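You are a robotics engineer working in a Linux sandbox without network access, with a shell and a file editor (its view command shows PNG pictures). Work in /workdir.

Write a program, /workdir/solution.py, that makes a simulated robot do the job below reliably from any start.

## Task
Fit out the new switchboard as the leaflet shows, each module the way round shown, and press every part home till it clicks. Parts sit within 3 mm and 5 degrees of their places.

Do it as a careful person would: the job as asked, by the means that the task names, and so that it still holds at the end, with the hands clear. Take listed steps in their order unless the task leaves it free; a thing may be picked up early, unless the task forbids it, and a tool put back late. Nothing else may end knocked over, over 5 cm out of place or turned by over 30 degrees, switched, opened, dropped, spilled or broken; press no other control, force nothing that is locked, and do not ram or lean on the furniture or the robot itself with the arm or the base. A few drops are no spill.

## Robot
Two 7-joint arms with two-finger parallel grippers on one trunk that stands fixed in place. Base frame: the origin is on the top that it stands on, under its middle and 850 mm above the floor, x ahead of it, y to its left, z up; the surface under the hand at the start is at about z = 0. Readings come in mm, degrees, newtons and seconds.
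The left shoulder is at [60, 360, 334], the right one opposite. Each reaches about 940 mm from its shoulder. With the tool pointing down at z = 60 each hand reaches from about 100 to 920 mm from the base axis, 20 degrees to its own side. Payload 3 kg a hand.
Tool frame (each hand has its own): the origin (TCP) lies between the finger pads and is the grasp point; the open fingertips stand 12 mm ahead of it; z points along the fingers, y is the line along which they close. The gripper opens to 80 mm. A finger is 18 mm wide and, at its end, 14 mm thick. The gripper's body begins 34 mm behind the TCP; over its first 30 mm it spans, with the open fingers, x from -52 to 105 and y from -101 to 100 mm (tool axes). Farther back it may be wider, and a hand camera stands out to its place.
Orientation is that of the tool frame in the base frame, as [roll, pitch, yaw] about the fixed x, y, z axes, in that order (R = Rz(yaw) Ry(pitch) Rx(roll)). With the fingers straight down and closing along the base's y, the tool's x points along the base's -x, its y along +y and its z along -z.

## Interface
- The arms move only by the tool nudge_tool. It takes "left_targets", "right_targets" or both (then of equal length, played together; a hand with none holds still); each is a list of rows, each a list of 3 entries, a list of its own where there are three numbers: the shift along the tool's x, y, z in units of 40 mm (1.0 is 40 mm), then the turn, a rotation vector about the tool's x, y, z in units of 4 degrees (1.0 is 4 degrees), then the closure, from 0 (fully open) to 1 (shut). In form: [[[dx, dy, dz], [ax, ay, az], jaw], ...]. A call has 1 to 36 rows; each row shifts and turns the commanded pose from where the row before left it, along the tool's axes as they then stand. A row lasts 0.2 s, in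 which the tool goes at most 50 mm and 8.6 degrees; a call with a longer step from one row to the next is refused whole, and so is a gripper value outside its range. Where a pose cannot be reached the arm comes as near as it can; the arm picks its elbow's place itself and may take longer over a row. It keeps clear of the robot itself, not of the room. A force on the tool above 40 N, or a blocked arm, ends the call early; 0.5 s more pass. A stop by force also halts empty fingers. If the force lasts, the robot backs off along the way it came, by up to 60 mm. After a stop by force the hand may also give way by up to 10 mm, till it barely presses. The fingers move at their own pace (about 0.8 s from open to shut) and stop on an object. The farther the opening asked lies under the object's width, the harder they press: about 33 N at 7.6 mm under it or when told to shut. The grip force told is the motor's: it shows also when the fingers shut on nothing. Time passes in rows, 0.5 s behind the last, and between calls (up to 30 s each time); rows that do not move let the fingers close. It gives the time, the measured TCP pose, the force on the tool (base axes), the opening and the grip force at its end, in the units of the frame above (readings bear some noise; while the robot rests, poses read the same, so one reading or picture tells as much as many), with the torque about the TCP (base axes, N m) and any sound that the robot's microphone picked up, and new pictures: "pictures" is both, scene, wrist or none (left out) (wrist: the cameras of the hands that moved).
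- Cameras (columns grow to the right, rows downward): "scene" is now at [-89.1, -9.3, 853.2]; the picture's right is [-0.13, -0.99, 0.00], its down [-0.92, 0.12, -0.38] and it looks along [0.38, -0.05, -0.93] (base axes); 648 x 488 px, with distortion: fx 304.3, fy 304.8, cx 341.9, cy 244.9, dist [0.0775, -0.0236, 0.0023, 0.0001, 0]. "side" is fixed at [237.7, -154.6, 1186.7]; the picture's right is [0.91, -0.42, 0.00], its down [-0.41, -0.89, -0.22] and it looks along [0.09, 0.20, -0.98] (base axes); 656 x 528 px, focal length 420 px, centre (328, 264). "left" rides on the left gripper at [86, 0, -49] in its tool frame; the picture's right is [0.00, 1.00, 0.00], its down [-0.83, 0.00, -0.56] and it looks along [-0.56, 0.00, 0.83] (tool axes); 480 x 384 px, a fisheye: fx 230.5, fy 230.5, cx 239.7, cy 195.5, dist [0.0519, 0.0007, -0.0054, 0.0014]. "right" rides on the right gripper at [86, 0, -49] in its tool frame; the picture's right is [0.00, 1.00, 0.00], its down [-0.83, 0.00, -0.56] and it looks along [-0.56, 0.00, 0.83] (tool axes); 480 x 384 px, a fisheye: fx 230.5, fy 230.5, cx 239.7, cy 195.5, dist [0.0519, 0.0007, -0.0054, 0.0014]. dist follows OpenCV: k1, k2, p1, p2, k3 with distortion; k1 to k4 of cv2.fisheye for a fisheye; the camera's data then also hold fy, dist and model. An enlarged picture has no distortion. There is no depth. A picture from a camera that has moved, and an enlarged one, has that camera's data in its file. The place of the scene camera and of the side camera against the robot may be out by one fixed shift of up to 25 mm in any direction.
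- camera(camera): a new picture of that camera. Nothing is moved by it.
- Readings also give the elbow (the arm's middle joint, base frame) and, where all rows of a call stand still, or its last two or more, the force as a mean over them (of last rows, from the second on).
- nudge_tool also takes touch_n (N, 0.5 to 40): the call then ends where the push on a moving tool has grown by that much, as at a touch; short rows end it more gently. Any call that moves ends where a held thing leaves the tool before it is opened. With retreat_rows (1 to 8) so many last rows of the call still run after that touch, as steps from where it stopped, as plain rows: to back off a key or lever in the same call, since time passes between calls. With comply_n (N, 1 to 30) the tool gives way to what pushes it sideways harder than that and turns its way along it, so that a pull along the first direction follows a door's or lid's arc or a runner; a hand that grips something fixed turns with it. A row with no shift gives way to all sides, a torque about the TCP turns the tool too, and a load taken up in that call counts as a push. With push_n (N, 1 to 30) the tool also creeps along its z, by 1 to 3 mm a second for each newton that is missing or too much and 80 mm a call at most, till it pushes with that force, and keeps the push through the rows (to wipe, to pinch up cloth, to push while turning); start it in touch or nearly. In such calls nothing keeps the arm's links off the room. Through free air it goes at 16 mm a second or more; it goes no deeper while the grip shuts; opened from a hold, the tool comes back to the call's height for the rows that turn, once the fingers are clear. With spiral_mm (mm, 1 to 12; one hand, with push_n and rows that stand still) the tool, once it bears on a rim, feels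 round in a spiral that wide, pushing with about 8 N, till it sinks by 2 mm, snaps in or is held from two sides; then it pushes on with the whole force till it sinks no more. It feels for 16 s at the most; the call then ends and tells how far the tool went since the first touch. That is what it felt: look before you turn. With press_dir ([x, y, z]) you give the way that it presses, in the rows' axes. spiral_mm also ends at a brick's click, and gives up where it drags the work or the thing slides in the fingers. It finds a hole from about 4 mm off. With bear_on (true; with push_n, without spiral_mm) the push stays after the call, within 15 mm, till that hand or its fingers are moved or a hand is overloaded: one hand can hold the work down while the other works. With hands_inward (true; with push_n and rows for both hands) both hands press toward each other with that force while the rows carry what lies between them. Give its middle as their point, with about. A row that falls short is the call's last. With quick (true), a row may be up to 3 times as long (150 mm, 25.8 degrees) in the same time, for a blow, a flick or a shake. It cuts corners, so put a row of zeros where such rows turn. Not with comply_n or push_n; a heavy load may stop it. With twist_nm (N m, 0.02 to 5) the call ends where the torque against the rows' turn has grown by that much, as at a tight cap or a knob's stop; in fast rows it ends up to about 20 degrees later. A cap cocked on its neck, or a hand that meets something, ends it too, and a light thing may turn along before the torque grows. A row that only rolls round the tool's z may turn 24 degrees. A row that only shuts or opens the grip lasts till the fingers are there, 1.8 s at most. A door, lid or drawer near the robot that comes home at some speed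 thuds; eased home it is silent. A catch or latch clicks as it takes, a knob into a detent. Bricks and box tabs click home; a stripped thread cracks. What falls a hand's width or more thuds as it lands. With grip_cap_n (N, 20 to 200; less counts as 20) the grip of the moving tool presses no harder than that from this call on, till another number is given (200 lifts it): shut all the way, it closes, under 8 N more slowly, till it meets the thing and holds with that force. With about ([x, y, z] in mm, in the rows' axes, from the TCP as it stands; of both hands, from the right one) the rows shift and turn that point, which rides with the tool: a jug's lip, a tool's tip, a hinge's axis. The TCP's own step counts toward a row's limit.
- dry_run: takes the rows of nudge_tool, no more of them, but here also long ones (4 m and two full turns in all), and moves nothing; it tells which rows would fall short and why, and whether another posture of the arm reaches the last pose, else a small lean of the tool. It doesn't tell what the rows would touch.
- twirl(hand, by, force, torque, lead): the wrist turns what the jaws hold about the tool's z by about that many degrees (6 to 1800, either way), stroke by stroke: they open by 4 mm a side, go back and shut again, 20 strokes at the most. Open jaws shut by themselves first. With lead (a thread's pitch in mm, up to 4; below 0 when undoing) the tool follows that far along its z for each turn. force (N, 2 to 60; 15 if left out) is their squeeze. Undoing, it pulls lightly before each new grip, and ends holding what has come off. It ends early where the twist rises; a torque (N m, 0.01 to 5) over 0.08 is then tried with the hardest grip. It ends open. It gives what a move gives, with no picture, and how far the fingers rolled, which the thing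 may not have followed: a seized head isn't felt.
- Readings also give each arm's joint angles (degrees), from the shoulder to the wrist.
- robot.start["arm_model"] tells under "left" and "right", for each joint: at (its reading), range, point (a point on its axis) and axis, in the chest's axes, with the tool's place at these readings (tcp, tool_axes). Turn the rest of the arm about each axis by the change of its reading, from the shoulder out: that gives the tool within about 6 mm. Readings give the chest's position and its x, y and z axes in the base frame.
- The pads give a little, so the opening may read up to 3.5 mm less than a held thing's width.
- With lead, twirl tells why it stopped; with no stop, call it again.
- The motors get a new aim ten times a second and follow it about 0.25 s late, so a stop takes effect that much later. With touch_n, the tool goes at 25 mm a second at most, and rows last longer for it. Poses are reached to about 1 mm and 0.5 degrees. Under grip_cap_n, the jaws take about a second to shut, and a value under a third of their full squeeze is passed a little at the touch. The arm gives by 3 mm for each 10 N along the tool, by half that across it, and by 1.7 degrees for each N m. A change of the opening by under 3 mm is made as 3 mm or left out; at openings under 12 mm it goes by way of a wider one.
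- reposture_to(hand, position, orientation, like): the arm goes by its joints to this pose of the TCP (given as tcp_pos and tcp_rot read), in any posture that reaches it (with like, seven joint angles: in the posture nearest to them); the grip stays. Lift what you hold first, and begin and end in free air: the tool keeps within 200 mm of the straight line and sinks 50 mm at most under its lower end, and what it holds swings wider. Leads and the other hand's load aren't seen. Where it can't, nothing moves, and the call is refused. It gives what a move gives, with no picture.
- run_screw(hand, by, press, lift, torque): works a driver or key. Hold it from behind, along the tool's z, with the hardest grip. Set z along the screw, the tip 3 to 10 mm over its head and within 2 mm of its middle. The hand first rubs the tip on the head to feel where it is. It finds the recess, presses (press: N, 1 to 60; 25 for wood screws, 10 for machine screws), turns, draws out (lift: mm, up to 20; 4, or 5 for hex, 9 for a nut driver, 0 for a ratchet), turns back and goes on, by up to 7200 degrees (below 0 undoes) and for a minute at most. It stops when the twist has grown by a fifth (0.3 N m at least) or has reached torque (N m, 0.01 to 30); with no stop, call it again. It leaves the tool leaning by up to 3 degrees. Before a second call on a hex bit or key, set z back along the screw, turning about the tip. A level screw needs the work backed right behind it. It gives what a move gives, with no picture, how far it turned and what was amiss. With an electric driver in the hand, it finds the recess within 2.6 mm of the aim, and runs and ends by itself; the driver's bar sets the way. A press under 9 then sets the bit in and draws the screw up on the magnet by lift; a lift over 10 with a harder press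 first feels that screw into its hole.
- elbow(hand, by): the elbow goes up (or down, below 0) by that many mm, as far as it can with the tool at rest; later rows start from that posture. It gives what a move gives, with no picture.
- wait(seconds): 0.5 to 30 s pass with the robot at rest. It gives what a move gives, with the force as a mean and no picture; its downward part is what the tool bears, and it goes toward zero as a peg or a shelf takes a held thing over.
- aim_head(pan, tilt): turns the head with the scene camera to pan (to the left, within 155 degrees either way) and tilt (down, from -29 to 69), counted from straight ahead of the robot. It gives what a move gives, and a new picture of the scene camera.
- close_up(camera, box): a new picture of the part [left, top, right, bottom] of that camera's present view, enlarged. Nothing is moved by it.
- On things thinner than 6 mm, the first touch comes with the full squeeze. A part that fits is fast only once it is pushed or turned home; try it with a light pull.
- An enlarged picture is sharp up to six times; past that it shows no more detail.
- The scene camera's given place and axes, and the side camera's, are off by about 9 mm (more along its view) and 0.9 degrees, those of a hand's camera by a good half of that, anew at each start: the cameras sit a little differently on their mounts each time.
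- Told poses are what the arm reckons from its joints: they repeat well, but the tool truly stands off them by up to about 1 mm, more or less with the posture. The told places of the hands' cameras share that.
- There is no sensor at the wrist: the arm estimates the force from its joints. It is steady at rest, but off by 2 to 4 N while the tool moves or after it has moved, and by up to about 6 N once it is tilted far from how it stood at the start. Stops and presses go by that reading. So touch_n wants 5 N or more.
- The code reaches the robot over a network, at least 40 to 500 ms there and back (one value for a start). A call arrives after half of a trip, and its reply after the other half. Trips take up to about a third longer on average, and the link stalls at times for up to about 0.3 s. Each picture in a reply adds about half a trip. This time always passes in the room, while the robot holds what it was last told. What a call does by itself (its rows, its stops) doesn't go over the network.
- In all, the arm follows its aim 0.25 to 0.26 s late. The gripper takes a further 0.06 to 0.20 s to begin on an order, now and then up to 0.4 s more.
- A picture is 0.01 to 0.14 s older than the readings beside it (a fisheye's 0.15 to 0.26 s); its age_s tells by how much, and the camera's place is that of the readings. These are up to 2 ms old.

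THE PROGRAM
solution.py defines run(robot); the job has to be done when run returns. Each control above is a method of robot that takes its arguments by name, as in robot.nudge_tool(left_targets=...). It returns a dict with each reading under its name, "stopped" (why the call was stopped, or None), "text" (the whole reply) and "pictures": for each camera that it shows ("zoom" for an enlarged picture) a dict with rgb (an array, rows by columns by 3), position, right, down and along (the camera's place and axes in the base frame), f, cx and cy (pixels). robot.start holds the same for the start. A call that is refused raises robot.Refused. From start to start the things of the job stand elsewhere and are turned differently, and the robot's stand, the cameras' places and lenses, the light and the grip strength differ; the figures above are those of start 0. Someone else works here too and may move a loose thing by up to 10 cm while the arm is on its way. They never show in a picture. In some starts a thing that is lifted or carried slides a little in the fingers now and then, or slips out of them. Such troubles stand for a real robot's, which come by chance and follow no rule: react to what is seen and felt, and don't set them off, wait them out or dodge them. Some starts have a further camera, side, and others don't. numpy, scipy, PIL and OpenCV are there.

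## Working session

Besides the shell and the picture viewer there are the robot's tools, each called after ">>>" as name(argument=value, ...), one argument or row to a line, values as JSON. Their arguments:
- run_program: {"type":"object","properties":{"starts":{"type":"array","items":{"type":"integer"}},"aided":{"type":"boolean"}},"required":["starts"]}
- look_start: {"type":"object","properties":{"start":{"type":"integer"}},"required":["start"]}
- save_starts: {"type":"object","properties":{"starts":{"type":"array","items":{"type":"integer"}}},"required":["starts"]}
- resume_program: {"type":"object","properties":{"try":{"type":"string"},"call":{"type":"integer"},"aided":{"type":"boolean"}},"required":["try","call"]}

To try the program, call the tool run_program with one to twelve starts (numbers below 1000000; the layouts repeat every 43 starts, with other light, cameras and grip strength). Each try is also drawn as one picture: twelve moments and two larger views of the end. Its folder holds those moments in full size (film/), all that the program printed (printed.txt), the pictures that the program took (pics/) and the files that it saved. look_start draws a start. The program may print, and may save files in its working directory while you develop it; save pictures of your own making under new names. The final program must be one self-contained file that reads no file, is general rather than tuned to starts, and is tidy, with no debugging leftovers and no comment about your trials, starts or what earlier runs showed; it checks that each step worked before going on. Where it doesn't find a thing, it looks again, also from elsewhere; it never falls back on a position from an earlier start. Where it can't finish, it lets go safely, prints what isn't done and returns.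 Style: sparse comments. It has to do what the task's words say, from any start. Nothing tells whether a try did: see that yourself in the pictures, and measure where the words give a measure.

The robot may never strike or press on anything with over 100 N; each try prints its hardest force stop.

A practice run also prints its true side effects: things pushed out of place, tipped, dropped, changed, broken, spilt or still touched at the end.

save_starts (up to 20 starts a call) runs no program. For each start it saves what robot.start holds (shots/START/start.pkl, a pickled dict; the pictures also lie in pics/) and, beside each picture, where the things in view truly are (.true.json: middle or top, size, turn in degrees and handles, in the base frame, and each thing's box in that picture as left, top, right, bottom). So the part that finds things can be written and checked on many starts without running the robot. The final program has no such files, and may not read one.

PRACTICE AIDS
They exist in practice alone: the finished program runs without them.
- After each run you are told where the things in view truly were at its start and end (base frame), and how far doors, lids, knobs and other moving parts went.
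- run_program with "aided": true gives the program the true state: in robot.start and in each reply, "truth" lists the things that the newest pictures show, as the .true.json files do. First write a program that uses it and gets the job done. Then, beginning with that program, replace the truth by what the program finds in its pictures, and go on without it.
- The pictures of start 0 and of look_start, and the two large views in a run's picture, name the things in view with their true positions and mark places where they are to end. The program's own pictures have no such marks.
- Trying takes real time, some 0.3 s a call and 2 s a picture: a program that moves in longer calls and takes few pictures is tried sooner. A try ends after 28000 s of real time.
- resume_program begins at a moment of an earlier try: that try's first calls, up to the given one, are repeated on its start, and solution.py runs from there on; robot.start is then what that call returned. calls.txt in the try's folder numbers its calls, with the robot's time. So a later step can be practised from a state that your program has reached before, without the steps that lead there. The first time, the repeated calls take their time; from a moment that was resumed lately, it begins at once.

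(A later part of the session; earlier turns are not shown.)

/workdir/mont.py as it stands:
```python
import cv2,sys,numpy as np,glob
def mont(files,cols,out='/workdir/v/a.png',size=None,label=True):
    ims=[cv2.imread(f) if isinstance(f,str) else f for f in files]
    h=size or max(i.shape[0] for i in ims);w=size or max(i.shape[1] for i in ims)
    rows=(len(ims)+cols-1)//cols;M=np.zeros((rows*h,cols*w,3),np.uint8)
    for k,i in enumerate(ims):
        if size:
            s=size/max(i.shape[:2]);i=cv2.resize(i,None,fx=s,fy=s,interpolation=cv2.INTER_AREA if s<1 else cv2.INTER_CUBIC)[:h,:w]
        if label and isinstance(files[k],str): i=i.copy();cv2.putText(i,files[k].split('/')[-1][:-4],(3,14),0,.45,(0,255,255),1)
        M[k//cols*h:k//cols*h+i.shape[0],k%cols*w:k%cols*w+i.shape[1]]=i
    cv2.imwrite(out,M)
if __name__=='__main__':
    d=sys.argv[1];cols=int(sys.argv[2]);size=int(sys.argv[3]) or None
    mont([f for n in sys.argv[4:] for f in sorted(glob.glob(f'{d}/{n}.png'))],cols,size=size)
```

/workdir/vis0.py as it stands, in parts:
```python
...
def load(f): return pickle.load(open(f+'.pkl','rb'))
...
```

View /workdir/v/a.png

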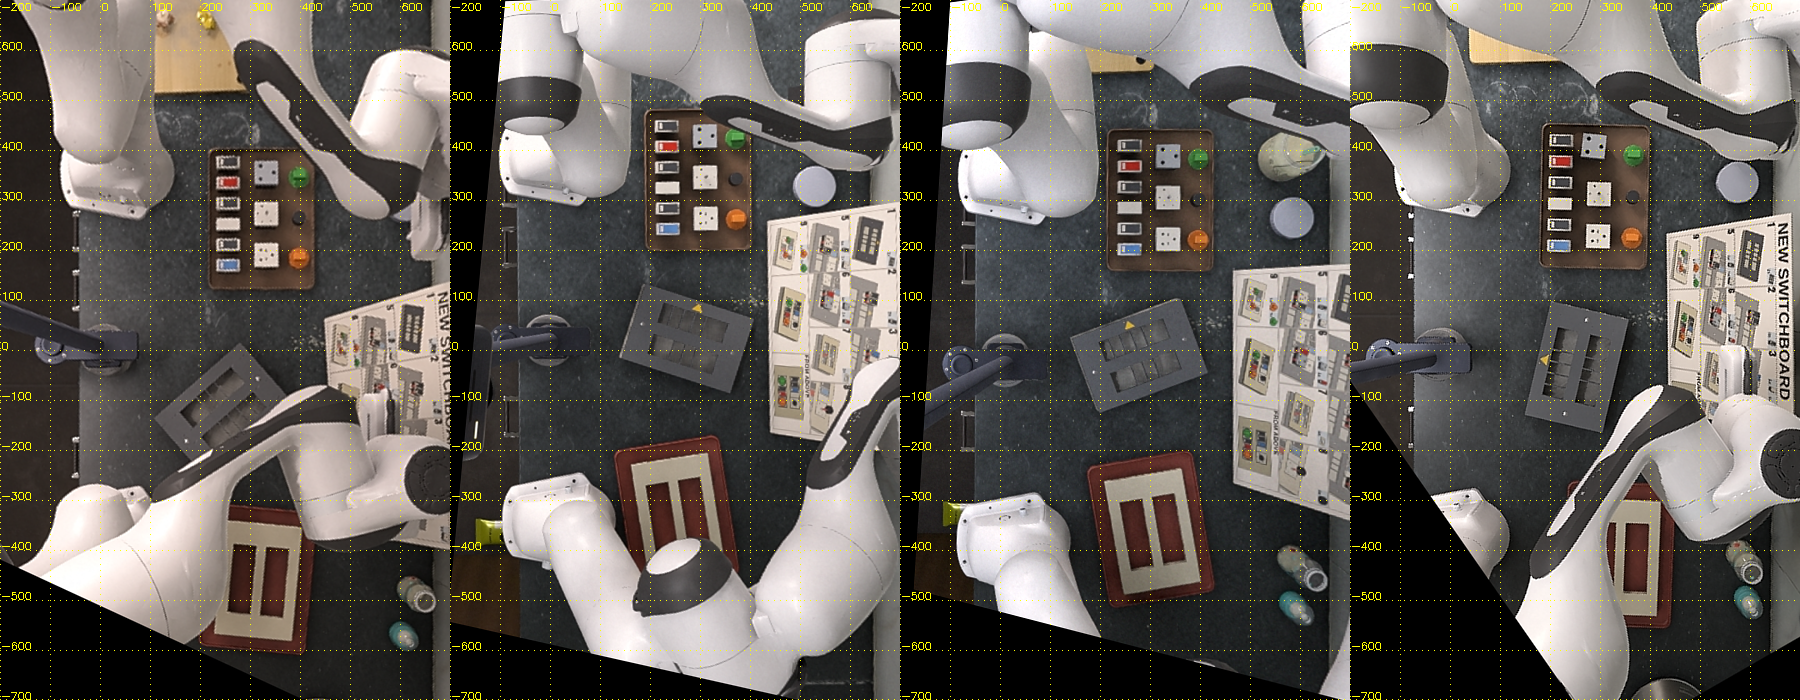

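```bash
cd /workdir; cat > kin.py <<'EOF'
import numpy as np
from scipy.spatial.transform import Rotation as Ro
def rot(axis,deg): return Ro.from_euler(axis,deg,degrees=True).as_matrix()
LIM=np.array([[-164,164],[-99,99],[-164,164],[6,174],[-164,164],[-33,179],[-209,119.]])
class Kin:
    def __init__(s,start,side):
        s.sign=1 if side=='right' else -1
        s.S=np.array(start['chest position'])+start['arm_model'][side]['point'][0]
    def fk(s,q):
        g=s.sign
        R3=rot('ZYZ',[g*q[0],q[1],g*q[2]]);R4=R3@rot('y',q[3]);R6=R4@rot('ZY',[g*q[4],q[5]])
        E=s.S+R3@[82.5,0,316];W=E+R4@[-82.5,0,384]
        return W+R6@[-88,0,207],R6@rot('z',g*q[6]),E,W
    def ik(s,p,R,step=3):
        g=s.sign;q7=np.arange(LIM[6,0]+1,LIM[6,1],step)
        R6=R@rot('z',-g*q7[:,None]);v=p-R6@[-88,0,207]-s.S;d=np.linalg.norm(v,axis=1)
        l1,l2=np.hypot(82.5,316),np.hypot(82.5,384)
        with np.errstate(invalid='ignore'):
            q4=np.arctan2(82.5,316)+np.arctan2(82.5,384)+np.arccos((d*d-l1*l1-l2*l2)/(2*l1*l2))
            a=82.5*np.cos(q4)-316*np.sin(q4)-82.5;b=82.5*np.sin(q4)+316*np.cos(q4)+384
            v6=np.einsum('nji,nj->ni',R6,v);t=np.arcsin(-g*v6[:,1]/a)
        ok=np.isfinite(t);out=[np.zeros((0,7))]
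        if ok.any():
            R6,v6,a,b,t,q4,q7=(x[ok] for x in (R6,v6,a,b,t,q4,q7))
            for q5 in (t,np.where(t>0,np.pi,-np.pi)-t):
                q6=(np.arctan2(a*np.cos(q5),b)-np.arctan2(v6[:,0],v6[:,2])+1.5)%(2*np.pi)-1.5
                R3=R6@Ro.from_euler('YZY',np.c_[q4,g*q5,q6]).inv().as_matrix()
                e=np.c_[np.arctan2(R3[:,1,2],R3[:,0,2]),np.arccos(np.clip(R3[:,2,2],-1,1)),np.arctan2(R3[:,2,1],-R3[:,2,0])]
                for f in (e,e*[1,-1,1]-np.pi*np.sign(e)*[1,0,1]):
                    out.append(np.c_[np.degrees(np.c_[f*[g,1,g],q4,q5,q6]),q7])
        Q=np.vstack(out)
        return Q[((Q>LIM[:,0])&(Q<LIM[:,1])).all(1)]
EOF
cat > lib0.py <<'EOF'
import numpy as np, cv2, pickle
from scipy.spatial.transform import Rotation as Ro
np.set_printoptions(precision=2,suppress=True,linewidth=220)
def down(yaw,pitch=0):
    c,s=np.cos(np.radians(yaw)),np.sin(np.radians(yaw))
    return np.array([[c,s,0],[s,-c,0],[0,0,-1.]])@Ro.from_euler('y',pitch,degrees=True).as_matrix()
class Arm:
    def __init__(s,robot,side):
        s.robot=robot;s.side=side;s.r=robot.start;s.jaw=1-s.r[side+'_width']/80 if s.r[side+'_width']<79 else 0;s.n=0
        s.cp,s.cR=s.p,s.R
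        if 'arm_model' in robot.start: s.K=Kin(robot.start,side)
        else: s.K=Kin({'chest position':[0,0,334],'arm_model':{side:{'point':[[60,360 if side=='left' else -360,0]]}}},side)
    @property
    def p(s): return np.array(s.r[s.side+'_tcp_pos'],float)
    @property
    def q(s): return np.array(s.r[s.side+'_joint angles'],float)
    @property
    def R(s): return Ro.from_euler('xyz',s.r[s.side+'_tcp_rot'],degrees=True).as_matrix()
    def rows(s,p,R,jaw=None,step=40,turn=8,p0=None,R0=None):
        if jaw is not None: s.jaw=jaw
        p0=s.cp if p0 is None else p0;R0=s.cR if R0 is None else R0
        d=np.array(p,float)-p0;rv=Ro.from_matrix(R0.T@R).as_rotvec(degrees=True)
        n=int(max(1,np.ceil(np.linalg.norm(d)/step),np.ceil(np.linalg.norm(rv)/turn)))
        out=[];Rk=R0
        for k in range(n):
            out.append([(Rk.T@d/n/40).tolist(),(rv/n/4).tolist(),s.jaw]);Rk=Rk@Ro.from_rotvec(rv/n,degrees=True).as_matrix()
        return out
    def go(s,p=None,R=None,jaw=None,step=40,**kw):
        R=s.cR if R is None else R;p=s.cp if p is None else np.array(p,float);t=s.r['time']
        rows=s.rows(p,R,jaw,step)
        while rows:
            s.r=s.robot.nudge_tool(**{s.side+'_targets':rows[:36]},**kw);rows=rows[36:]
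            if s.r['stopped']:break
        s.show('go',np.round(p,1),np.round(s.p-p,2),np.round(Ro.from_matrix(R.T@s.R).as_rotvec(degrees=True),2),'dt',round(s.r['time']-t,1))
        s.cp,s.cR=(s.p,s.R) if s.r['stopped'] or np.linalg.norm(s.p-p)>3 else (p,R)
        return s.r
    def show(s,*a):
        r=s.r;h=s.side
        extra=[l for l in r['text'].split('\n') if not l.startswith(('left_','right_','time','chest','head','left joints','right joints','stops so'))]
        print(h[0],*a,'q',np.round(s.q).astype(int),'F',r[h+'_wrist_force'],'w',r[h+'_width'],*extra)
    def post(s,p,R,like):
        p=np.array(p,float);Q=s.K.ik(p,R);like=np.array(like,float)
        q=Q[np.argmin(np.nansum((Q-like)**2,1))]
        return s.joints(q)
    def joints(s,q):
        p,R=s.K.fk(q)[:2];t=s.r['time']
        try: s.r=s.robot.reposture_to(hand=s.side,position=p.tolist(),orientation=Ro.from_matrix(R).as_euler('xyz',degrees=True).tolist(),like=q.tolist())
        except s.robot.Refused as e:
            print('REFUSED',p,np.round(q),e);return False
        s.cp,s.cR=p,R
        s.show('post',p,np.round(s.p-p,2),np.round(q).astype(int),'dt',round(s.r['time']-t,1));return True
    def pic(s,name,box=None,cam=None):
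        cam=cam or s.side
        r=s.robot.camera(camera=cam) if box is None else s.robot.close_up(camera=cam,box=box)
        p=list(r['pictures'].values())[0]
        p['tcp']=s.p;p['R']=s.R;p['truth']=r.get('truth');p['width']=s.r[s.side+'_width']
        pickle.dump(p,open(name+'.pkl','wb'));cv2.imwrite(name+'.png',p['rgb'][:,:,::-1])
        return p
    def zoomat(s,name,X,half=40):
        Rt=s.R;c=s.p+Rt@[86,0,-49];A=Rt@np.array([[0,1,0],[-.826,0,-.563],[-.563,0,.826]]).T
        v=A.T@(np.array(X)-c);th=np.arctan2(np.hypot(v[0],v[1]),v[2]);u=230.5*th*(1+.0519*th*th)*v[:2]/np.hypot(v[0],v[1])+[239.7,195.5]
        u=np.clip(u,half,[480-half,384-half])
        return s.pic(name,[int(u[0]-half),int(u[1]-half),int(u[0]+half),int(u[1]+half)])
N=np.nan
EOF
python3 -c "
from kin import *;from lib0 import *
np.set_printoptions(precision=0)
st=pickle.load(open('shots/1/start.pkl','rb'));K=Kin(st,'left')
print(K.fk(st['left_joint angles'])[:3],st['left_tcp_pos'],Kin(st,'right').fk(st['right_joint angles'])[:2],st['right_tcp_pos'])
for z in (41,70,100,130):
  Q=K.ik(np.array([230,375,z]),down(0),8);print(z);print(Q[(abs(Q[:,1])<60)&(Q[:,1]>0)]);print(max(np.abs(K.fk(q)[0]-[230,375,z]).max() for q in Q))
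"
cat > e1.py <<'EOF'
def run(robot):
    L=Arm(robot,'left')
    L.post([233,415,100],down(0),[N,10,N,N,-140,N,N])
    L.go(jaw=1-26/80)
    L.go([233,415,60],step=10)
    L.go([233,415,41],step=5,touch_n=8)
    L.pic('f31',[170,220,310,360])
    L.go(jaw=1)
    L.pic('g0',[170,220,310,360])
    L.go([233,415,60],step=5)
    L.go([233,415,100],step=5)
    L.pic('g1',[160,160,320,320])
    L.post([233,415,110],down(0),[N,10,N,N,-145,N,N])
    L.post([233,415,90],down(0),[N,10,N,N,-145,N,N])
    L.post([233,415,70],down(0),[N,10,N,N,-145,N,N])
    L.go([233,415,100],step=5)
    if not L.post([271,0,150],down(72),[50,0,0,N,0,N,N]):
        L.go([270,260,120],step=20)
        if not L.post([271,0,150],down(72),[50,0,0,N,0,N,N]):
            L.post([271,150,200],down(72),[50,0,0,N,0,N,N]);L.post([271,0,150],down(72),[50,0,0,N,0,N,N])
    L.pic('g3',[160,160,320,320])
    c,Rc=np.array([271,1,36]),rot('z',-18)
    s=c+Rc@[-56.25,32,0]+Rc@[0,.7,0]
    L.go(s+[0,0,45],down(72));L.pic('g4',[160,160,320,320]);
    L.go(s+[0,0,15],step=5,touch_n=8);L.pic('g5',[160,160,320,320])
    L.go(jaw=1-30/80);L.pic('g6',[160,160,320,320])
    L.go(s+[0,0,45]);L.pic('g7',[160,160,320,320])
    L.go(jaw=1)
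    L.go(s+[0,0,18],step=5,touch_n=8);L.pic('g8',[160,160,320,320])
    for k in range(8): L.go(L.cp-[0,0,1.5])
    L.go(s+[0,0,45],jaw=1);L.pic('g9',[160,160,320,320])
EOF
cat kin.py lib0.py e1.py > solution.py
```

```text
(array([432., 356., 356.]), array([[-1., -0.,  0.],
       [-0.,  1.,  0.],
       [-0.,  0., -1.]]), array([-40., 362., 645.])) [432.3, 356.6, 356.7] (array([552., -91., 282.]), array([[-1., -0.,  0.],
       [-0.,  1., -0.],
       [-0., -0., -1.]])) [552.9, -91.2, 281.6]
41
[[ -46.    9.   15.  173. -124.    3.  -88.]
 [ -33.    9.    4.  171. -129.    1.  -80.]
 [ -24.   10.   -3.  170. -134.   -1.  -72.]
 [ -18.   10.   -6.  168. -140.   -2.  -64.]
 [ -14.   11.   -7.  167. -145.   -2.  -56.]
 [ -12.   11.   -7.  166. -151.   -3.  -48.]
 [ -10.   12.   -7.  165. -156.   -3.  -40.]
 [  -8.   12.   -6.  165. -162.   -4.  -32.]
 [  -2.   12.    6.  165.  160.   -4.   24.]
 [  -0.   12.    7.  165.  155.   -3.   32.]
 [   2.   11.    7.  166.  149.   -3.   40.]
 [   5.   11.    7.  167.  144.   -2.   48.]
 [   9.   10.    5.  169.  138.   -1.   56.]
 [  16.   10.    1.  170.  133.   -0.   64.]
 [  26.    9.   -6.  172.  128.    1.   72.]
 [  41.    9.  -19.  173.  122.    3.   80.]]
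5.684341886080801e-13
70
[[  59.    9.  -85.  173. -126.  -11.  -80.]
 [  53.    8.  -78.  171. -132.  -10.  -72.]
 [  48.    7.  -70.  170. -138.  -10.  -64.]
 [  42.    7.  -62.  169. -144.  -10.  -56.]
 [  35.    6.  -53.  168. -150.  -10.  -48.]
 [  28.    6.  -44.  167. -155.  -10.  -40.]
 [  21.    6.  -34.  166. -161.  -10.  -32.]
 [ -33.    6.   37.  166.  160.  -10.   24.]
 [ -40.    6.   47.  167.  154.  -10.   32.]
 [ -47.    6.   56.  168.  148.  -10.   40.]
 [ -53.    7.   64.  169.  142.  -10.   48.]
 [ -59.    7.   72.  170.  137.  -10.   56.]
 [ -65.    8.   80.  172.  131.  -10.   64.]
 [ -70.    9.   87.  173.  124.  -11.   72.]]
9.663381206337363e-13
100
[[  86.   21. -111.  174. -124.  -24.  -80.]
 [  88.   17. -112.  172. -130.  -22.  -72.]
 [  90.   15. -112.  171. -137.  -20.  -64.]
 [  93.   12. -113.  170. -143.  -19.  -56.]
 [  95.   10. -113.  168. -149.  -18.  -48.]
 [  98.    8. -114.  168. -155.  -17.  -40.]
 [ 103.    6. -116.  167. -161.  -17.  -32.]
 [-111.    7.  115.  167.  159.  -17.   24.]
 [-107.    8.  114.  168.  153.  -17.   32.]
 [-104.   10.  113.  169.  148.  -18.   40.]
 [-102.   13.  113.  170.  142.  -19.   48.]
 [-100.   15.  112.  171.  135.  -20.   56.]
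 [ -98.   18.  112.  173.  129.  -22.   64.]]
5.684341886080801e-13
130
[[  96.   29. -120.  173. -130.  -33.  -72.]
 [ 101.   24. -123.  171. -137.  -30.  -64.]
 [ 106.   20. -126.  170. -143.  -27.  -56.]
 [ 112.   17. -130.  169. -149.  -26.  -48.]
 [ 119.   15. -135.  168. -155.  -25.  -40.]
 [ 128.   12. -141.  167. -161.  -24.  -32.]
 [-135.   13.  139.  167.  159.  -24.   24.]
 [-127.   15.  134.  168.  153.  -25.   32.]
 [-120.   18.  129.  169.  147.  -26.   40.]
 [-115.   21.  125.  170.  141.  -28.   48.]
 [-110.   25.  122.  172.  135.  -30.   56.]]
2.8421709430404007e-13
```

>>> run_program(
  starts=[1],
  aided=true,
)

```text
start 1: the program ran to its end; ended at 44 s after 38 calls; force stops 0; side effects: none; picture: runs/007_start1/film.png
truly, at the start (base frame, mm): switchboard case middle [271.0, 1.0, 18.0], turned -18.0 degrees; black rocker middle [233.0, 335.0, 23.0], turned -90.0 degrees; black rocker middle [233.0, 415.0, 23.0], turned -90.0 degrees; blue bell push middle [234.0, 215.0, 23.0], turned -90.0 degrees; blank module middle [234.0, 295.0, 21.0], turned -90.0 degrees; fan regulator middle [307.0, 315.0, 25.0], turned -90.0 degrees; white outlet module middle [308.0, 235.0, 21.0], turned -90.0 degrees; black rocker middle [234.0, 255.0, 23.0], turned -90.0 degrees; red lamp rocker middle [233.0, 375.0, 23.0], turned -90.0 degrees; grey outlet module middle [307.0, 395.0, 21.0], turned -90.0 degrees; black fan knob middle [373.0, 315.0, 12.0], turned -90.0 degrees; green safety cap middle [373.0, 395.0, 17.0], turned -90.0 degrees; cover plate middle [252.0, -345.0, 20.0], turned -82.0 degrees; orange safety cap middle [374.0, 235.0, 17.0], turned -90.0 degrees; sink light switch middle [638.0, 350.0, 268.0],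 turned to -7.0 degrees (shut -7.0, open 7.0); ceiling light switch middle [638.0, 374.0, 265.0], turned to 7.0 degrees (shut -7.0, open 7.0)
truly, at the end (base frame, mm): switchboard case middle [271.0, 1.0, 18.0], turned -18.0 degrees; black rocker middle [233.0, 335.0, 23.0], turned -90.0 degrees; black rocker middle [233.0, 415.0, 23.0], turned -90.0 degrees; blue bell push middle [234.0, 215.0, 23.0], turned -90.0 degrees; blank module middle [234.0, 295.0, 21.0], turned -90.0 degrees; fan regulator middle [307.0, 315.0, 25.0], turned -90.0 degrees; white outlet module middle [308.0, 235.0, 21.0], turned -90.0 degrees; black rocker middle [234.0, 255.0, 23.0], turned -90.0 degrees; red lamp rocker middle [233.0, 375.0, 23.0], turned -90.0 degrees; grey outlet module middle [307.0, 395.0, 21.0], turned -90.0 degrees; black fan knob middle [373.0, 315.0, 12.0], turned -90.0 degrees; green safety cap middle [373.0, 395.0, 17.0], turned -90.0 degrees; cover plate middle [252.0, -345.0, 20.0], turned -82.0 degrees; orange safety cap middle [374.0, 235.0, 17.0], turned -90.0 degrees; switchboard leaflet middle [536.0, 23.0, 133.0], turned -90.0 degrees; brown tray middle [299.0, 315.0, 6.0], turned -90.0 degrees
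truly, parts that move: sink light switch turns from -7 (shut) to 7 (open) degrees: -7 at the start, -7 to -7 on the way, -7 at the end; ceiling light switch turns from -7 (shut) to 7 (open) degrees: 7 at the start, 7 to 7 on the way, 7 at the end
0.] [  62.   10.  -94.  167. -144.  -16.  -67.] it found no way there; nothing moved
l post [233. 415.  70.] [-0.2  0.3 -0.4] [  24    8  -56  167 -144  -11  -67] dt 4.7 q [  26    8  -59  167 -142  -11  -70] F [2.5, -0.2, 0.7] w 0.0
l go [233. 415. 100.] [  0.    0.6 -11.6] [-0.  -0.1 -0.1] dt 1.7 q [  50    6  -76  165 -159  -15  -47] F [-0.3, 0.5, -0.9] w 0.0 left hand out of reach, approached as far as the arm can: row 5 (row 5: the arm would meet the robot's body; short by 5.0 mm and 0.0 degrees)
l post [271.  -0. 150.] [-0.4  0.   0.3] [ 48  -2  11 153   1  29 -49] dt 4.7 q [ 49  -2  11 153   1  29 -49] F [1.4, 0.3, 0.4] w 0.0
l go [227.6  49.5  81. ] [-0.11 -0.28 -0.4 ] [ 0.   0.1 -0. ] dt 1.7 q [ 49   4  12 164  -3  13 -44] F [1.2, -0.5, 0.3] w 0.0
l go [227.6  49.5  51. ] [-0.01 -0.28 -0.8 ] [ 0.1  0.1 -0. ] dt 2.4 q [ 52  11   7 163 -11   7 -39] F [1.8, -0.6, 1.1] w 0.0
l go [227.6  49.5  51. ] [-0.01 -0.08 -0.7 ] [ 0.1  0.1 -0. ] dt 1.7 q [ 52  11   7 163 -11   7 -39] F [1.8, -0.6, 1.0] w 29.9
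l go [227.6  49.5  81. ] [-0.21  0.42  0.1 ] [ 0.1  0.1 -0. ] dt 1.4 q [ 48   3  13 164  -3  13 -44] F [1.3, 0.6, 0.3] w 29.9
l go [227.6  49.5  81. ] [-0.21  0.42  0.  ] [ 0.1  0.1 -0. ] dt 1.7 q [ 48   3  13 164  -3  13 -44] F [1.3, 0.6, 0.1] w 0.0
l go [227.6  49.5  54. ] [-0.21 -0.38  0.1 ] [ 0.1  0.1 -0. ] dt 1.9 q [ 50  10   8 163 -11   8 -38] F [0.5, -0.4, 1.5] w 0.0
l go [227.6  49.5  52.5] [-0.11 -0.38 -0.2 ] [ 0.1  0.1 -0. ] dt 1.3 q [ 50  10   8 163 -12   7 -38] F [0.5, -1.1, 2.0] w 0.0
l go [227.6  49.5  51. ] [-0.11 -0.38  0.4 ] [ 0.1  0.1 -0. ] dt 1.0 q [ 51  11   8 163 -12   7 -38] F [0.4, -0.7, 1.3] w 0.0
l go [227.6  49.5  49.5] [-0.01 -0.58  0.3 ] [ 0.1  0.1 -0. ] dt 0.9 q [ 51  11   8 162 -12   7 -38] F [0.9, 0.0, 1.3] w 0.0
l go [227.6  49.5  48. ] [-0.21 -0.58  0.7 ] [ 0.1  0.1 -0. ] dt 1.0 q [ 51  11   7 162 -12   7 -37] F [1.7, -0.5, 1.3] w 0.0
l go [227.6  49.5  46.5] [-0.11 -0.48  2.1 ] [ 0. -0. -0.] dt 1.0 q [ 51  11   7 162 -12   6 -37] F [-0.2, 2.3, 10.2] w 0.0
l go [227.6  49.5  45. ] [-0.21 -0.48  3.5 ] [ 0. -0. -0.] dt 0.9 q [ 51  11   7 162 -12   6 -37] F [0.4, 2.3, 11.1] w 0.0
l go [227.4  49.   47. ] [0.  0.  1.5] [0. 0. 0.] dt 0.9 q [ 51  11   7 162 -13   6 -37] F [-0.4, 4.2, 17.8] w 0.0
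l go [227.4  49.   45.5] [0. 0. 3.] [0. 0. 0.] dt 0.9 q [ 51  11   7 162 -13   6 -37] F [-1.2, 4.7, 20.9] w 0.0
l go [227.6  49.5  81. ] [ 0.29  0.32 -4.2 ] [ 0.1  0.1 -0. ] dt 1.0 q [ 46   4  14 164  -5  12 -43] F [1.0, 0.0, -1.2] w 0.0
```

```bash
cd /workdir; cat runs/007*/printed.txt | cut -c1-260;  python3 mont.py runs/007_start1 4 0 'g[0345679]' f31
```

```text
REFUSED [233. 415. 100.] [  73.   13. -106.  168. -141.  -20.  -70.] it found no way there; nothing moved
l go [432.3 356.6 356.7] [ 0.  -0.1  0. ] [-0.   0.1  0. ] dt 1.7 q [  1 -32   0 146   0  66   1] F [-0.1, -0.1, 0.1] w 26.0
l go [233. 415.  60.] [ 87.1 -25.5 130.7] [-0.   0.1  0. ] dt 6.2 q [ 41 -67 -63 174 -61  70  35] F [0.6, 0.0, 0.8] w 26.0 left hand out of reach, approached as far as the arm can: row 1 (row 1: the arm would meet the robot's body; short by 10.0 mm and 0.0 deg
l go [233. 415.  41.] [ 87.1 -25.5 149.7] [0. 0. 0.] dt 0.9 q [ 41 -67 -63 174 -61  70  35] F [0.6, -0.1, 0.8] w 26.0 left hand out of reach, approached as far as the arm can: row 1 (row 1: the arm would meet the robot's body; short by 5.0 mm and 0.0 degrees)
l go [320.1 389.5 190.7] [0. 0. 0.] [0. 0. 0.] dt 1.7 q [ 41 -67 -63 174 -61  70  35] F [0.7, -0.1, 0.9] w 0.0
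l go [233. 415.  60.] [ 87.1 -25.5 130.7] [0. 0. 0.] dt 1.3 q [ 41 -67 -63 174 -61  70  35] F [0.8, -0.1, 0.9] w 0.0 left hand out of reach, approached as far as the arm can: row 1 (row 1: the arm would meet the robot's body; short by 5.0 mm and 0.0 degrees)
l go [233. 415. 100.] [ 87.1 -25.5  90.7] [0. 0. 0.] dt 0.9 q [ 41 -67 -63 174 -61  70  35] F [0.7, 0.0, 0.8] w 0.0 left hand out of reach, approached as far as the arm can: row 1 (row 1: the arm would meet the robot's body; short by 5.0 mm and 0.0 degrees)
REFUSED [233. 415. 110.] [  82.   13. -113.  167. -146.  -22.  -64.] it found no way there; nothing moved
REFUSED [233. 415.  90.] [  62.   10.  -94.  167. -144.  -16.  -67.] it found no way there; nothing moved
l post [233. 415.  70.] [-0.2  0.3 -0.4] [  24    8  -56  167 -144  -11  -67] dt 4.7 q [  26    8  -59  167 -142  -11  -70] F [2.5, -0.2, 0.7] w 0.0
l go [233. 415. 100.] [  0.    0.6 -11.6] [-0.  -0.1 -0.1] dt 1.7 q [  50    6  -76  165 -159  -15  -47] F [-0.3, 0.5, -0.9] w 0.0 left hand out of reach, approached as far as the arm can: row 5 (row 5: the arm would meet the robot's body; short by 5.0 mm and 
l post [271.  -0. 150.] [-0.4  0.   0.3] [ 48  -2  11 153   1  29 -49] dt 4.7 q [ 49  -2  11 153   1  29 -49] F [1.4, 0.3, 0.4] w 0.0
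l go [227.6  49.5  81. ] [-0.11 -0.28 -0.4 ] [ 0.   0.1 -0. ] dt 1.7 q [ 49   4  12 164  -3  13 -44] F [1.2, -0.5, 0.3] w 0.0
l go [227.6  49.5  51. ] [-0.01 -0.28 -0.8 ] [ 0.1  0.1 -0. ] dt 2.4 q [ 52  11   7 163 -11   7 -39] F [1.8, -0.6, 1.1] w 0.0
l go [227.6  49.5  51. ] [-0.01 -0.08 -0.7 ] [ 0.1  0.1 -0. ] dt 1.7 q [ 52  11   7 163 -11   7 -39] F [1.8, -0.6, 1.0] w 29.9
l go [227.6  49.5  81. ] [-0.21  0.42  0.1 ] [ 0.1  0.1 -0. ] dt 1.4 q [ 48   3  13 164  -3  13 -44] F [1.3, 0.6, 0.3] w 29.9
l go [227.6  49.5  81. ] [-0.21  0.42  0.  ] [ 0.1  0.1 -0. ] dt 1.7 q [ 48   3  13 164  -3  13 -44] F [1.3, 0.6, 0.1] w 0.0
l go [227.6  49.5  54. ] [-0.21 -0.38  0.1 ] [ 0.1  0.1 -0. ] dt 1.9 q [ 50  10   8 163 -11   8 -38] F [0.5, -0.4, 1.5] w 0.0
l go [227.6  49.5  52.5] [-0.11 -0.38 -0.2 ] [ 0.1  0.1 -0. ] dt 1.3 q [ 50  10   8 163 -12   7 -38] F [0.5, -1.1, 2.0] w 0.0
l go [227.6  49.5  51. ] [-0.11 -0.38  0.4 ] [ 0.1  0.1 -0. ] dt 1.0 q [ 51  11   8 163 -12   7 -38] F [0.4, -0.7, 1.3] w 0.0
l go [227.6  49.5  49.5] [-0.01 -0.58  0.3 ] [ 0.1  0.1 -0. ] dt 0.9 q [ 51  11   8 162 -12   7 -38] F [0.9, 0.0, 1.3] w 0.0
l go [227.6  49.5  48. ] [-0.21 -0.58  0.7 ] [ 0.1  0.1 -0. ] dt 1.0 q [ 51  11   7 162 -12   7 -37] F [1.7, -0.5, 1.3] w 0.0
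l go [227.6  49.5  46.5] [-0.11 -0.48  2.1 ] [ 0. -0. -0.] dt 1.0 q [ 51  11   7 162 -12   6 -37] F [-0.2, 2.3, 10.2] w 0.0
l go [227.6  49.5  45. ] [-0.21 -0.48  3.5 ] [ 0. -0. -0.] dt 0.9 q [ 51  11   7 162 -12   6 -37] F [0.4, 2.3, 11.1] w 0.0
l go [227.4  49.   47. ] [0.  0.  1.5] [0. 0. 0.] dt 0.9 q [ 51  11   7 162 -13   6 -37] F [-0.4, 4.2, 17.8] w 0.0
l go [227.4  49.   45.5] [0. 0. 3.] [0. 0. 0.] dt 0.9 q [ 51  11   7 162 -13   6 -37] F [-1.2, 4.7, 20.9] w 0.0
l go [227.6  49.5  81. ] [ 0.29  0.32 -4.2 ] [ 0.1  0.1 -0. ] dt 1.0 q [ 46   4  14 164  -5  12 -43] F [1.0, 0.0, -1.2] w 0.0
```

View /workdir/v/a.png

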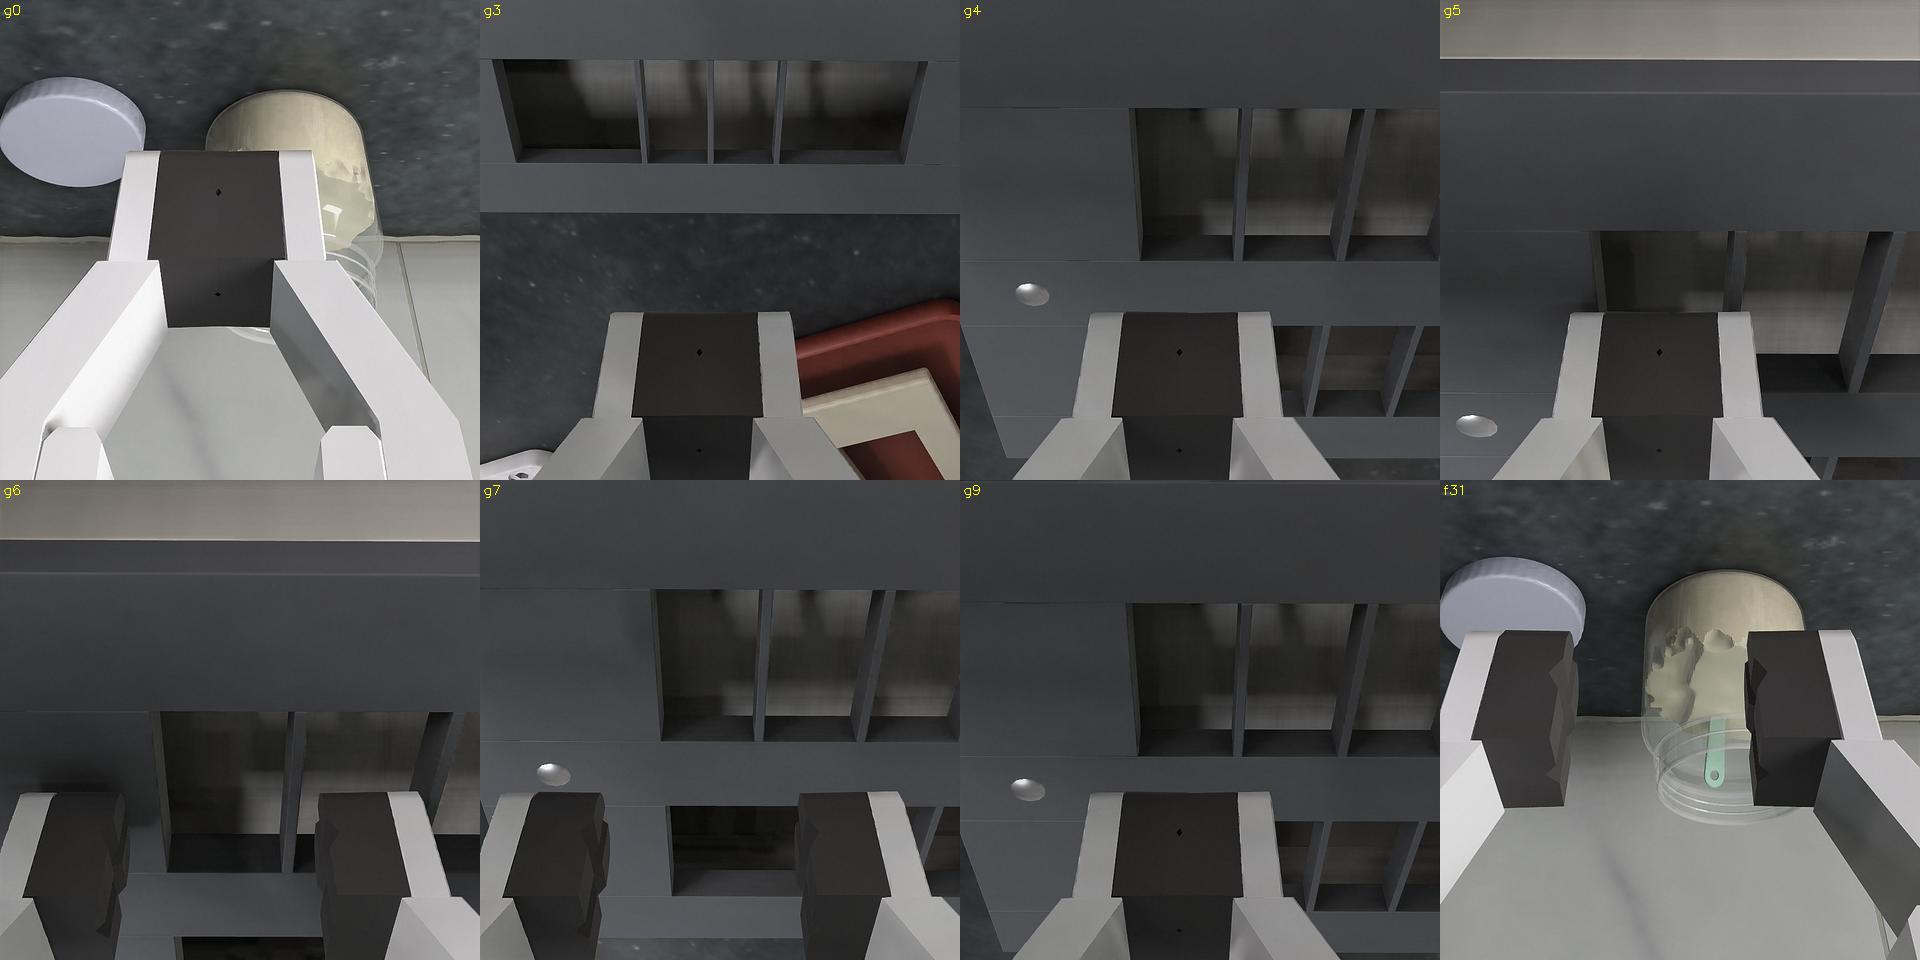

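```bash
cd /workdir; sed -i 's/if s.r\[.stopped.\] or np.linalg.norm(s.p-p)>3 else/if s.r["stopped"] or "out of reach" in s.r["text"] else/' lib0.py; cat > e1.py <<'EOF'
import re
def run(robot):
    L=Arm(robot,'left')
    def first(path):
        rows=[];p0=L.cp;P=[]
        for p in path:
            p=np.array(p,float);r=L.rows(p,L.cR,p0=p0,step=4);P+=[p0+(p-p0)*(k+1)/len(r) for k in range(len(r))];rows+=r;p0=p
        t=robot.dry_run(left_targets=rows[:36])['text'];m=re.search(r'short: row (\d+).*?\(row \d+: (.{20})',t)
        return (np.round(P[int(m.group(1))-1]).tolist(),m.group(2)) if m else 'OK'
    L.post([300,360,90],down(0),[N,15,N,N,-145,N,N])
    for y in (300,360,420):
      for q5 in (-130,-155,140):
        L.post([290,y,90],down(0),[N,15,N,N,q5,N,N])
        if not L.post([222,y,62],down(0),[N,10,N,N,q5,N,N]): continue
        print('   down',first([[222,y,38]]),'up',first([[222,y,130]]),'diag',first([[222,y,65],[234,y,80],[262,y,100],[300,y,120]]),'in',first([[190,y,62]]))
EOF
cat kin.py lib0.py e1.py > solution.py
```

```text
(no output)
```

>>> run_program(
  starts=[20],
)

```text
start 20: the program ran to its end; ended at 56 s after 43 calls; force stops 2, the hardest at 209 N; side effects: sb three is still touched; picture: runs/008_start20/film.png
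truly, at the start (base frame, mm): switchboard case middle [232.0, -27.0, 18.0], turned 43.0 degrees; black rocker middle [226.0, 326.0, 23.0], turned -88.0 degrees; black rocker middle [223.0, 406.0, 23.0], turned -88.0 degrees; blue bell push middle [231.0, 207.0, 23.0], turned -88.0 degrees; blank module middle [228.0, 287.0, 21.0], turned -88.0 degrees; fan regulator middle [301.0, 309.0, 25.0], turned -88.0 degrees; white outlet module middle [304.0, 229.0, 21.0], turned -88.0 degrees; black rocker middle [230.0, 247.0, 23.0], turned -88.0 degrees; red lamp rocker middle [225.0, 366.0, 23.0], turned -88.0 degrees; grey outlet module middle [298.0, 389.0, 21.0], turned -88.0 degrees; black fan knob middle [367.0, 312.0, 12.0], turned -88.0 degrees; green safety cap middle [364.0, 392.0, 17.0], turned -88.0 degrees; cover plate middle [290.0, -383.0, 20.0], turned -87.0 degrees; orange safety cap middle [370.0, 232.0, 17.0], turned -88.0 degrees; ceiling light switch middle [638.0, 374.0, 265.0], turned to 7.0 degrees (shut -7.0, open 7.0); sink light switch middle [638.0, 350.0, 268.0], turned to -7.0 degrees (shut -7.0, open 7.0)
truly, at the end (base frame, mm): switchboard case middle [232.0, -27.0, 18.0], turned 43.0 degrees; black rocker middle [226.0, 326.0, 23.0], turned -88.0 degrees; black rocker middle [217.0, 409.0, 23.0], turned -90.0 degrees; blue bell push middle [231.0, 206.0, 23.0], turned -88.0 degrees; blank module middle [228.0, 286.0, 21.0], turned -88.0 degrees; fan regulator middle [276.0, 287.0, 25.0], turned -75.0 degrees; white outlet module middle [304.0, 229.0, 21.0], turned -88.0 degrees; black rocker middle [230.0, 246.0, 23.0], turned -88.0 degrees; red lamp rocker middle [209.0, 358.0, 23.0], turned -87.0 degrees; grey outlet module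 middle [277.0, 362.0, 21.0], turned -79.0 degrees; black fan knob middle [367.0, 312.0, 12.0], turned -88.0 degrees; green safety cap middle [364.0, 409.0, 17.0], turned -98.0 degrees; cover plate middle [290.0, -383.0, 20.0], turned -87.0 degrees; orange safety cap middle [370.0, 232.0, 17.0], turned -88.0 degrees; brown tray middle [293.0, 309.0, 6.0], turned -88.0 degrees; milk powder jar middle [549.0, 393.0, 47.0], turned -97.0 degrees
truly, parts that move: ceiling light switch turns from -7 (shut) to 7 (open) degrees: 7 at the start, 7 to 7 on the way, 7 at the end; sink light switch turns from -7 (shut) to 7 (open) degrees: -7 at the start, -7 to -7 on the way, -7 at the end
8] F [1.6, 0.2, -1.3] w 79.9
   down OK up ([222.0, 300.0, 86.0], 'the arm would meet t') diag OK in ([201.0, 300.0, 62.0], 'the arm would meet t')
l post [290. 360.  90.] [ 0.  -0.  -0.2] [  64   18  -78  161 -130  -23  -61] dt 7.5 q [  64   17  -77  161 -132  -22  -59] F [0.1, -0.3, -1.7] w 79.9
REFUSED [222. 360.  62.] [  39.    5.  -62.  173. -129.   -6.  -73.] it found no way there; nothing moved
l post [290. 360.  90.] [0.  0.4 0.1] [  46   10  -55  157 -153  -19  -34] dt 1.6 q [  46   10  -55  157 -153  -19  -34] F [-1.5, 0.4, -1.9] w 79.9
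l post [222. 360.  62.] [0.4 0.1 0.5] [  18    6  -30  168 -155   -7  -37] dt 1.5 q [  20    6  -33  168 -153   -7  -39] F [0.3, 0.3, -0.4] w 79.9
   down OK up ([222.0, 360.0, 81.0], 'the arm would meet t') diag OK in ([210.0, 360.0, 62.0], 'the arm would meet t')
l post [290. 360.  90.] [ 0.2 -0.4 -0.2] [-58  14  70 159 140 -21  50] dt 8.1 q [-58  14  70 159 140 -21  50] F [1.0, 1.2, -0.9] w 79.9
l post [222. 360.  62.] [-0.1 -0.1 -0.1] [-30   6  49 171 139  -7  59] dt 1.6 q [-31   6  50 171 138  -6  61] F [0.4, 1.2, 0.1] w 79.9
   down OK up ([222.0, 360.0, 77.0], 'the arm would meet t') diag OK in ([210.0, 360.0, 62.0], 'the arm would meet t')
l post [290. 420.  90.] [ 0.4  0.4 -0.2] [  47   18  -75  159 -132  -23  -73] dt 7.5 q [  46   18  -73  159 -133  -23  -72] F [1.9, -1.3, -1.7] w 79.9
REFUSED [222. 420.  62.] [  17.    7.  -58.  171. -130.   -8.  -91.] it found no way there; nothing moved
l post [290. 420.  90.] [0.4 0.2 0.2] [  27   11  -49  155 -155  -19  -46] dt 1.6 q [  27   11  -50  155 -154  -20  -47] F [-1.0, -1.1, -1.5] w 79.9
l post [222. 420.  62.] [-0.5 -0.2  0.2] [  -4    7  -28  166 -156   -8  -55] dt 1.6 q [   4    7  -40  168 -146   -8  -69] F [-0.2, 0.3, -0.6] w 79.9
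   down OK up ([222.0, 420.0, 86.0], 'the arm would meet t') diag OK in ([197.0, 420.0, 62.0], 'the arm would meet t')
l post [290. 420.  90.] [  5.9 -57.  -48.4] [-71  15  68 158 139 -21  35] dt 3.5 q [ -7   5  -3 174 -58  10 -87] F [-6.5, -3.2, 31.4] w 79.9 stopped (left hand): the force on the tool passed its limit at 209 N (the readings are from after the stop); the commanded pose is now the measured one
l post [222. 420.  62.] [ 91.7 -39.4 -19.8] [-48   7  45 169 141  -8  35] dt 2.6 q [-16   5   8 173 -17  13 -77] F [-2.8, -1.1, 7.2] w 79.9 stopped (left hand): the force on the tool passed its limit at 47 N (the readings are from after the stop); the commanded pose is now the measured one
   down OK up OK diag OK in OK
```

```bash
cd /workdir; cat runs/008*/printed.txt | cut -c1-200 | head -14
```

```text
l post [300. 360.  90.] [-0.4 -0.1 -0.2] [  51   13  -61  156 -145  -21  -43] dt 4.2 q [  51   13  -61  156 -145  -20  -43] F [1.3, 0.0, -1.1] w 79.9
l post [290. 300.  90.] [ 0.  -0.3 -0.4] [  76   17  -74  159 -132  -23  -43] dt 1.4 q [  74   17  -72  159 -134  -23  -41] F [0.7, 1.8, -2.6] w 79.9
REFUSED [222. 300.  62.] [  57.    7.  -57.  171. -131.   -8.  -49.] it found no way there; nothing moved
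l post [290. 300.  90.] [ 0.4 -0.2  0.3] [  55   11  -48  155 -155  -19  -16] dt 1.6 q [  56   11  -49  155 -155  -20  -16] F [-2.5, 0.2, -3.0] w 79.9
l post [222. 300.  62.] [-0.   0.1 -0.6] [  38    7  -29  166 -155   -8  -16] dt 1.3 q [  44    7  -39  168 -146   -8  -28] F [0.8, 0.0, -0.4] w 79.9
   down OK up ([222.0, 300.0, 86.0], 'the arm would meet t') diag OK in ([201.0, 300.0, 62.0], 'the arm would meet t')
l post [290. 300.  90.] [-0.7 -0.2  0.4] [-42  15  69 158 139 -22  65] dt 7.9 q [-41  14  68 158 140 -21  64] F [1.3, 0.6, -2.1] w 79.9
l post [222. 300.  62.] [ 0.3  0.4 -0. ] [ -8   7  46 169 140  -8  77] dt 1.7 q [-11   7  49 169 139  -8  78] F [1.6, 0.2, -1.3] w 79.9
   down OK up ([222.0, 300.0, 86.0], 'the arm would meet t') diag OK in ([201.0, 300.0, 62.0], 'the arm would meet t')
l post [290. 360.  90.] [ 0.  -0.  -0.2] [  64   18  -78  161 -130  -23  -61] dt 7.5 q [  64   17  -77  161 -132  -22  -59] F [0.1, -0.3, -1.7] w 79.9
REFUSED [222. 360.  62.] [  39.    5.  -62.  173. -129.   -6.  -73.] it found no way there; nothing moved
l post [290. 360.  90.] [0.  0.4 0.1] [  46   10  -55  157 -153  -19  -34] dt 1.6 q [  46   10  -55  157 -153  -19  -34] F [-1.5, 0.4, -1.9] w 79.9
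l post [222. 360.  62.] [0.4 0.1 0.5] [  18    6  -30  168 -155   -7  -37] dt 1.5 q [  20    6  -33  168 -153   -7  -39] F [0.3, 0.3, -0.4] w 79.9
   down OK up ([222.0, 360.0, 81.0], 'the arm would meet t') diag OK in ([210.0, 360.0, 62.0], 'the arm would meet t')
```

```bash
cd /workdir; cat >> lib0.py <<'EOF'
def near(A,p,R,like):
    Q=A.K.ik(np.array(p,float),R);return Q[np.argmin(np.nansum((Q-np.array(like,float))**2,1))]
def walk(A,q,n=None):
    q0=A.q;n=n or int(np.ceil(np.abs(q-q0).max()/50))
    for k in range(n):
        if not A.joints(q0+(q-q0)*(k+1)/n): raise RuntimeError('refused')
EOF
cat > e1.py <<'EOF'
import re
def run(robot):
    L=Arm(robot,'left')
    def first(path):
        rows=[];p0=L.cp;P=[]
        for p in path:
            p=np.array(p,float);r=L.rows(p,L.cR,p0=p0,step=5);P+=[p0+(p-p0)*(k+1)/len(r) for k in range(len(r))];rows+=r;p0=p
        t=robot.dry_run(left_targets=rows[:36])['text'];m=re.search(r'short: row (\d+).*?\(row \d+: (.{20})',t)
        return (np.round(P[int(m.group(1))-1]).tolist(),m.group(2)) if m else 'OK'
    L.go([300,100,200],down(180))
    for yaw in (180,90):
        L.go([240,0,120],down(yaw))
        print('mast',yaw,[first([[240,0,z],[120,0,z]]) for z in (120,90,60)])
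    L.go([300,150,150],down(120))
    walk(L,near(L,[300,415,110],down(0),[N,10,N,N,-148,N,N]))
    L.post([233,415,66],down(0),[N,10,N,N,-150,N,N])
    L.go(jaw=1-26/80)
    L.pic('f30',[160,160,320,320])
    L.go([233,415,41],step=5,touch_n=8)
    L.go(jaw=1)
    L.pic('g0',[160,160,320,320])
    L.go([233,415,65],step=8);L.go([245,415,80],step=8);L.go([290,400,110],step=15)
    L.pic('g1',[160,160,320,320])
    walk(L,near(L,[271,30,130],down(72),[50,0,0,N,0,N,N]))
    L.pic('g3',[160,160,320,320])
    c,Rc=np.array([271,1,36]),rot('z',-18)
    s=c+Rc@[-56.25,32,0]+Rc@[0,.7,0]
    L.go(s+[0,0,45],down(72));L.pic('g4',[160,160,320,320]);
    L.go(s+[0,0,15],step=5,touch_n=8);L.pic('g5',[160,160,320,320])
    L.go(jaw=1-30/80);L.pic('g6',[160,160,320,320])
    L.go(s+[0,0,45]);L.pic('g7',[160,160,320,320])
    L.go(jaw=1)
    L.go(s+[0,0,18],step=5,touch_n=8);L.pic('g8',[160,160,320,320])
    for k in range(8): L.go(L.cp-[0,0,1.5])
    L.go(s+[0,0,45],jaw=1);L.pic('g9',[160,160,320,320])
EOF
cat kin.py lib0.py e1.py > solution.py
```

```text
(no output)
```

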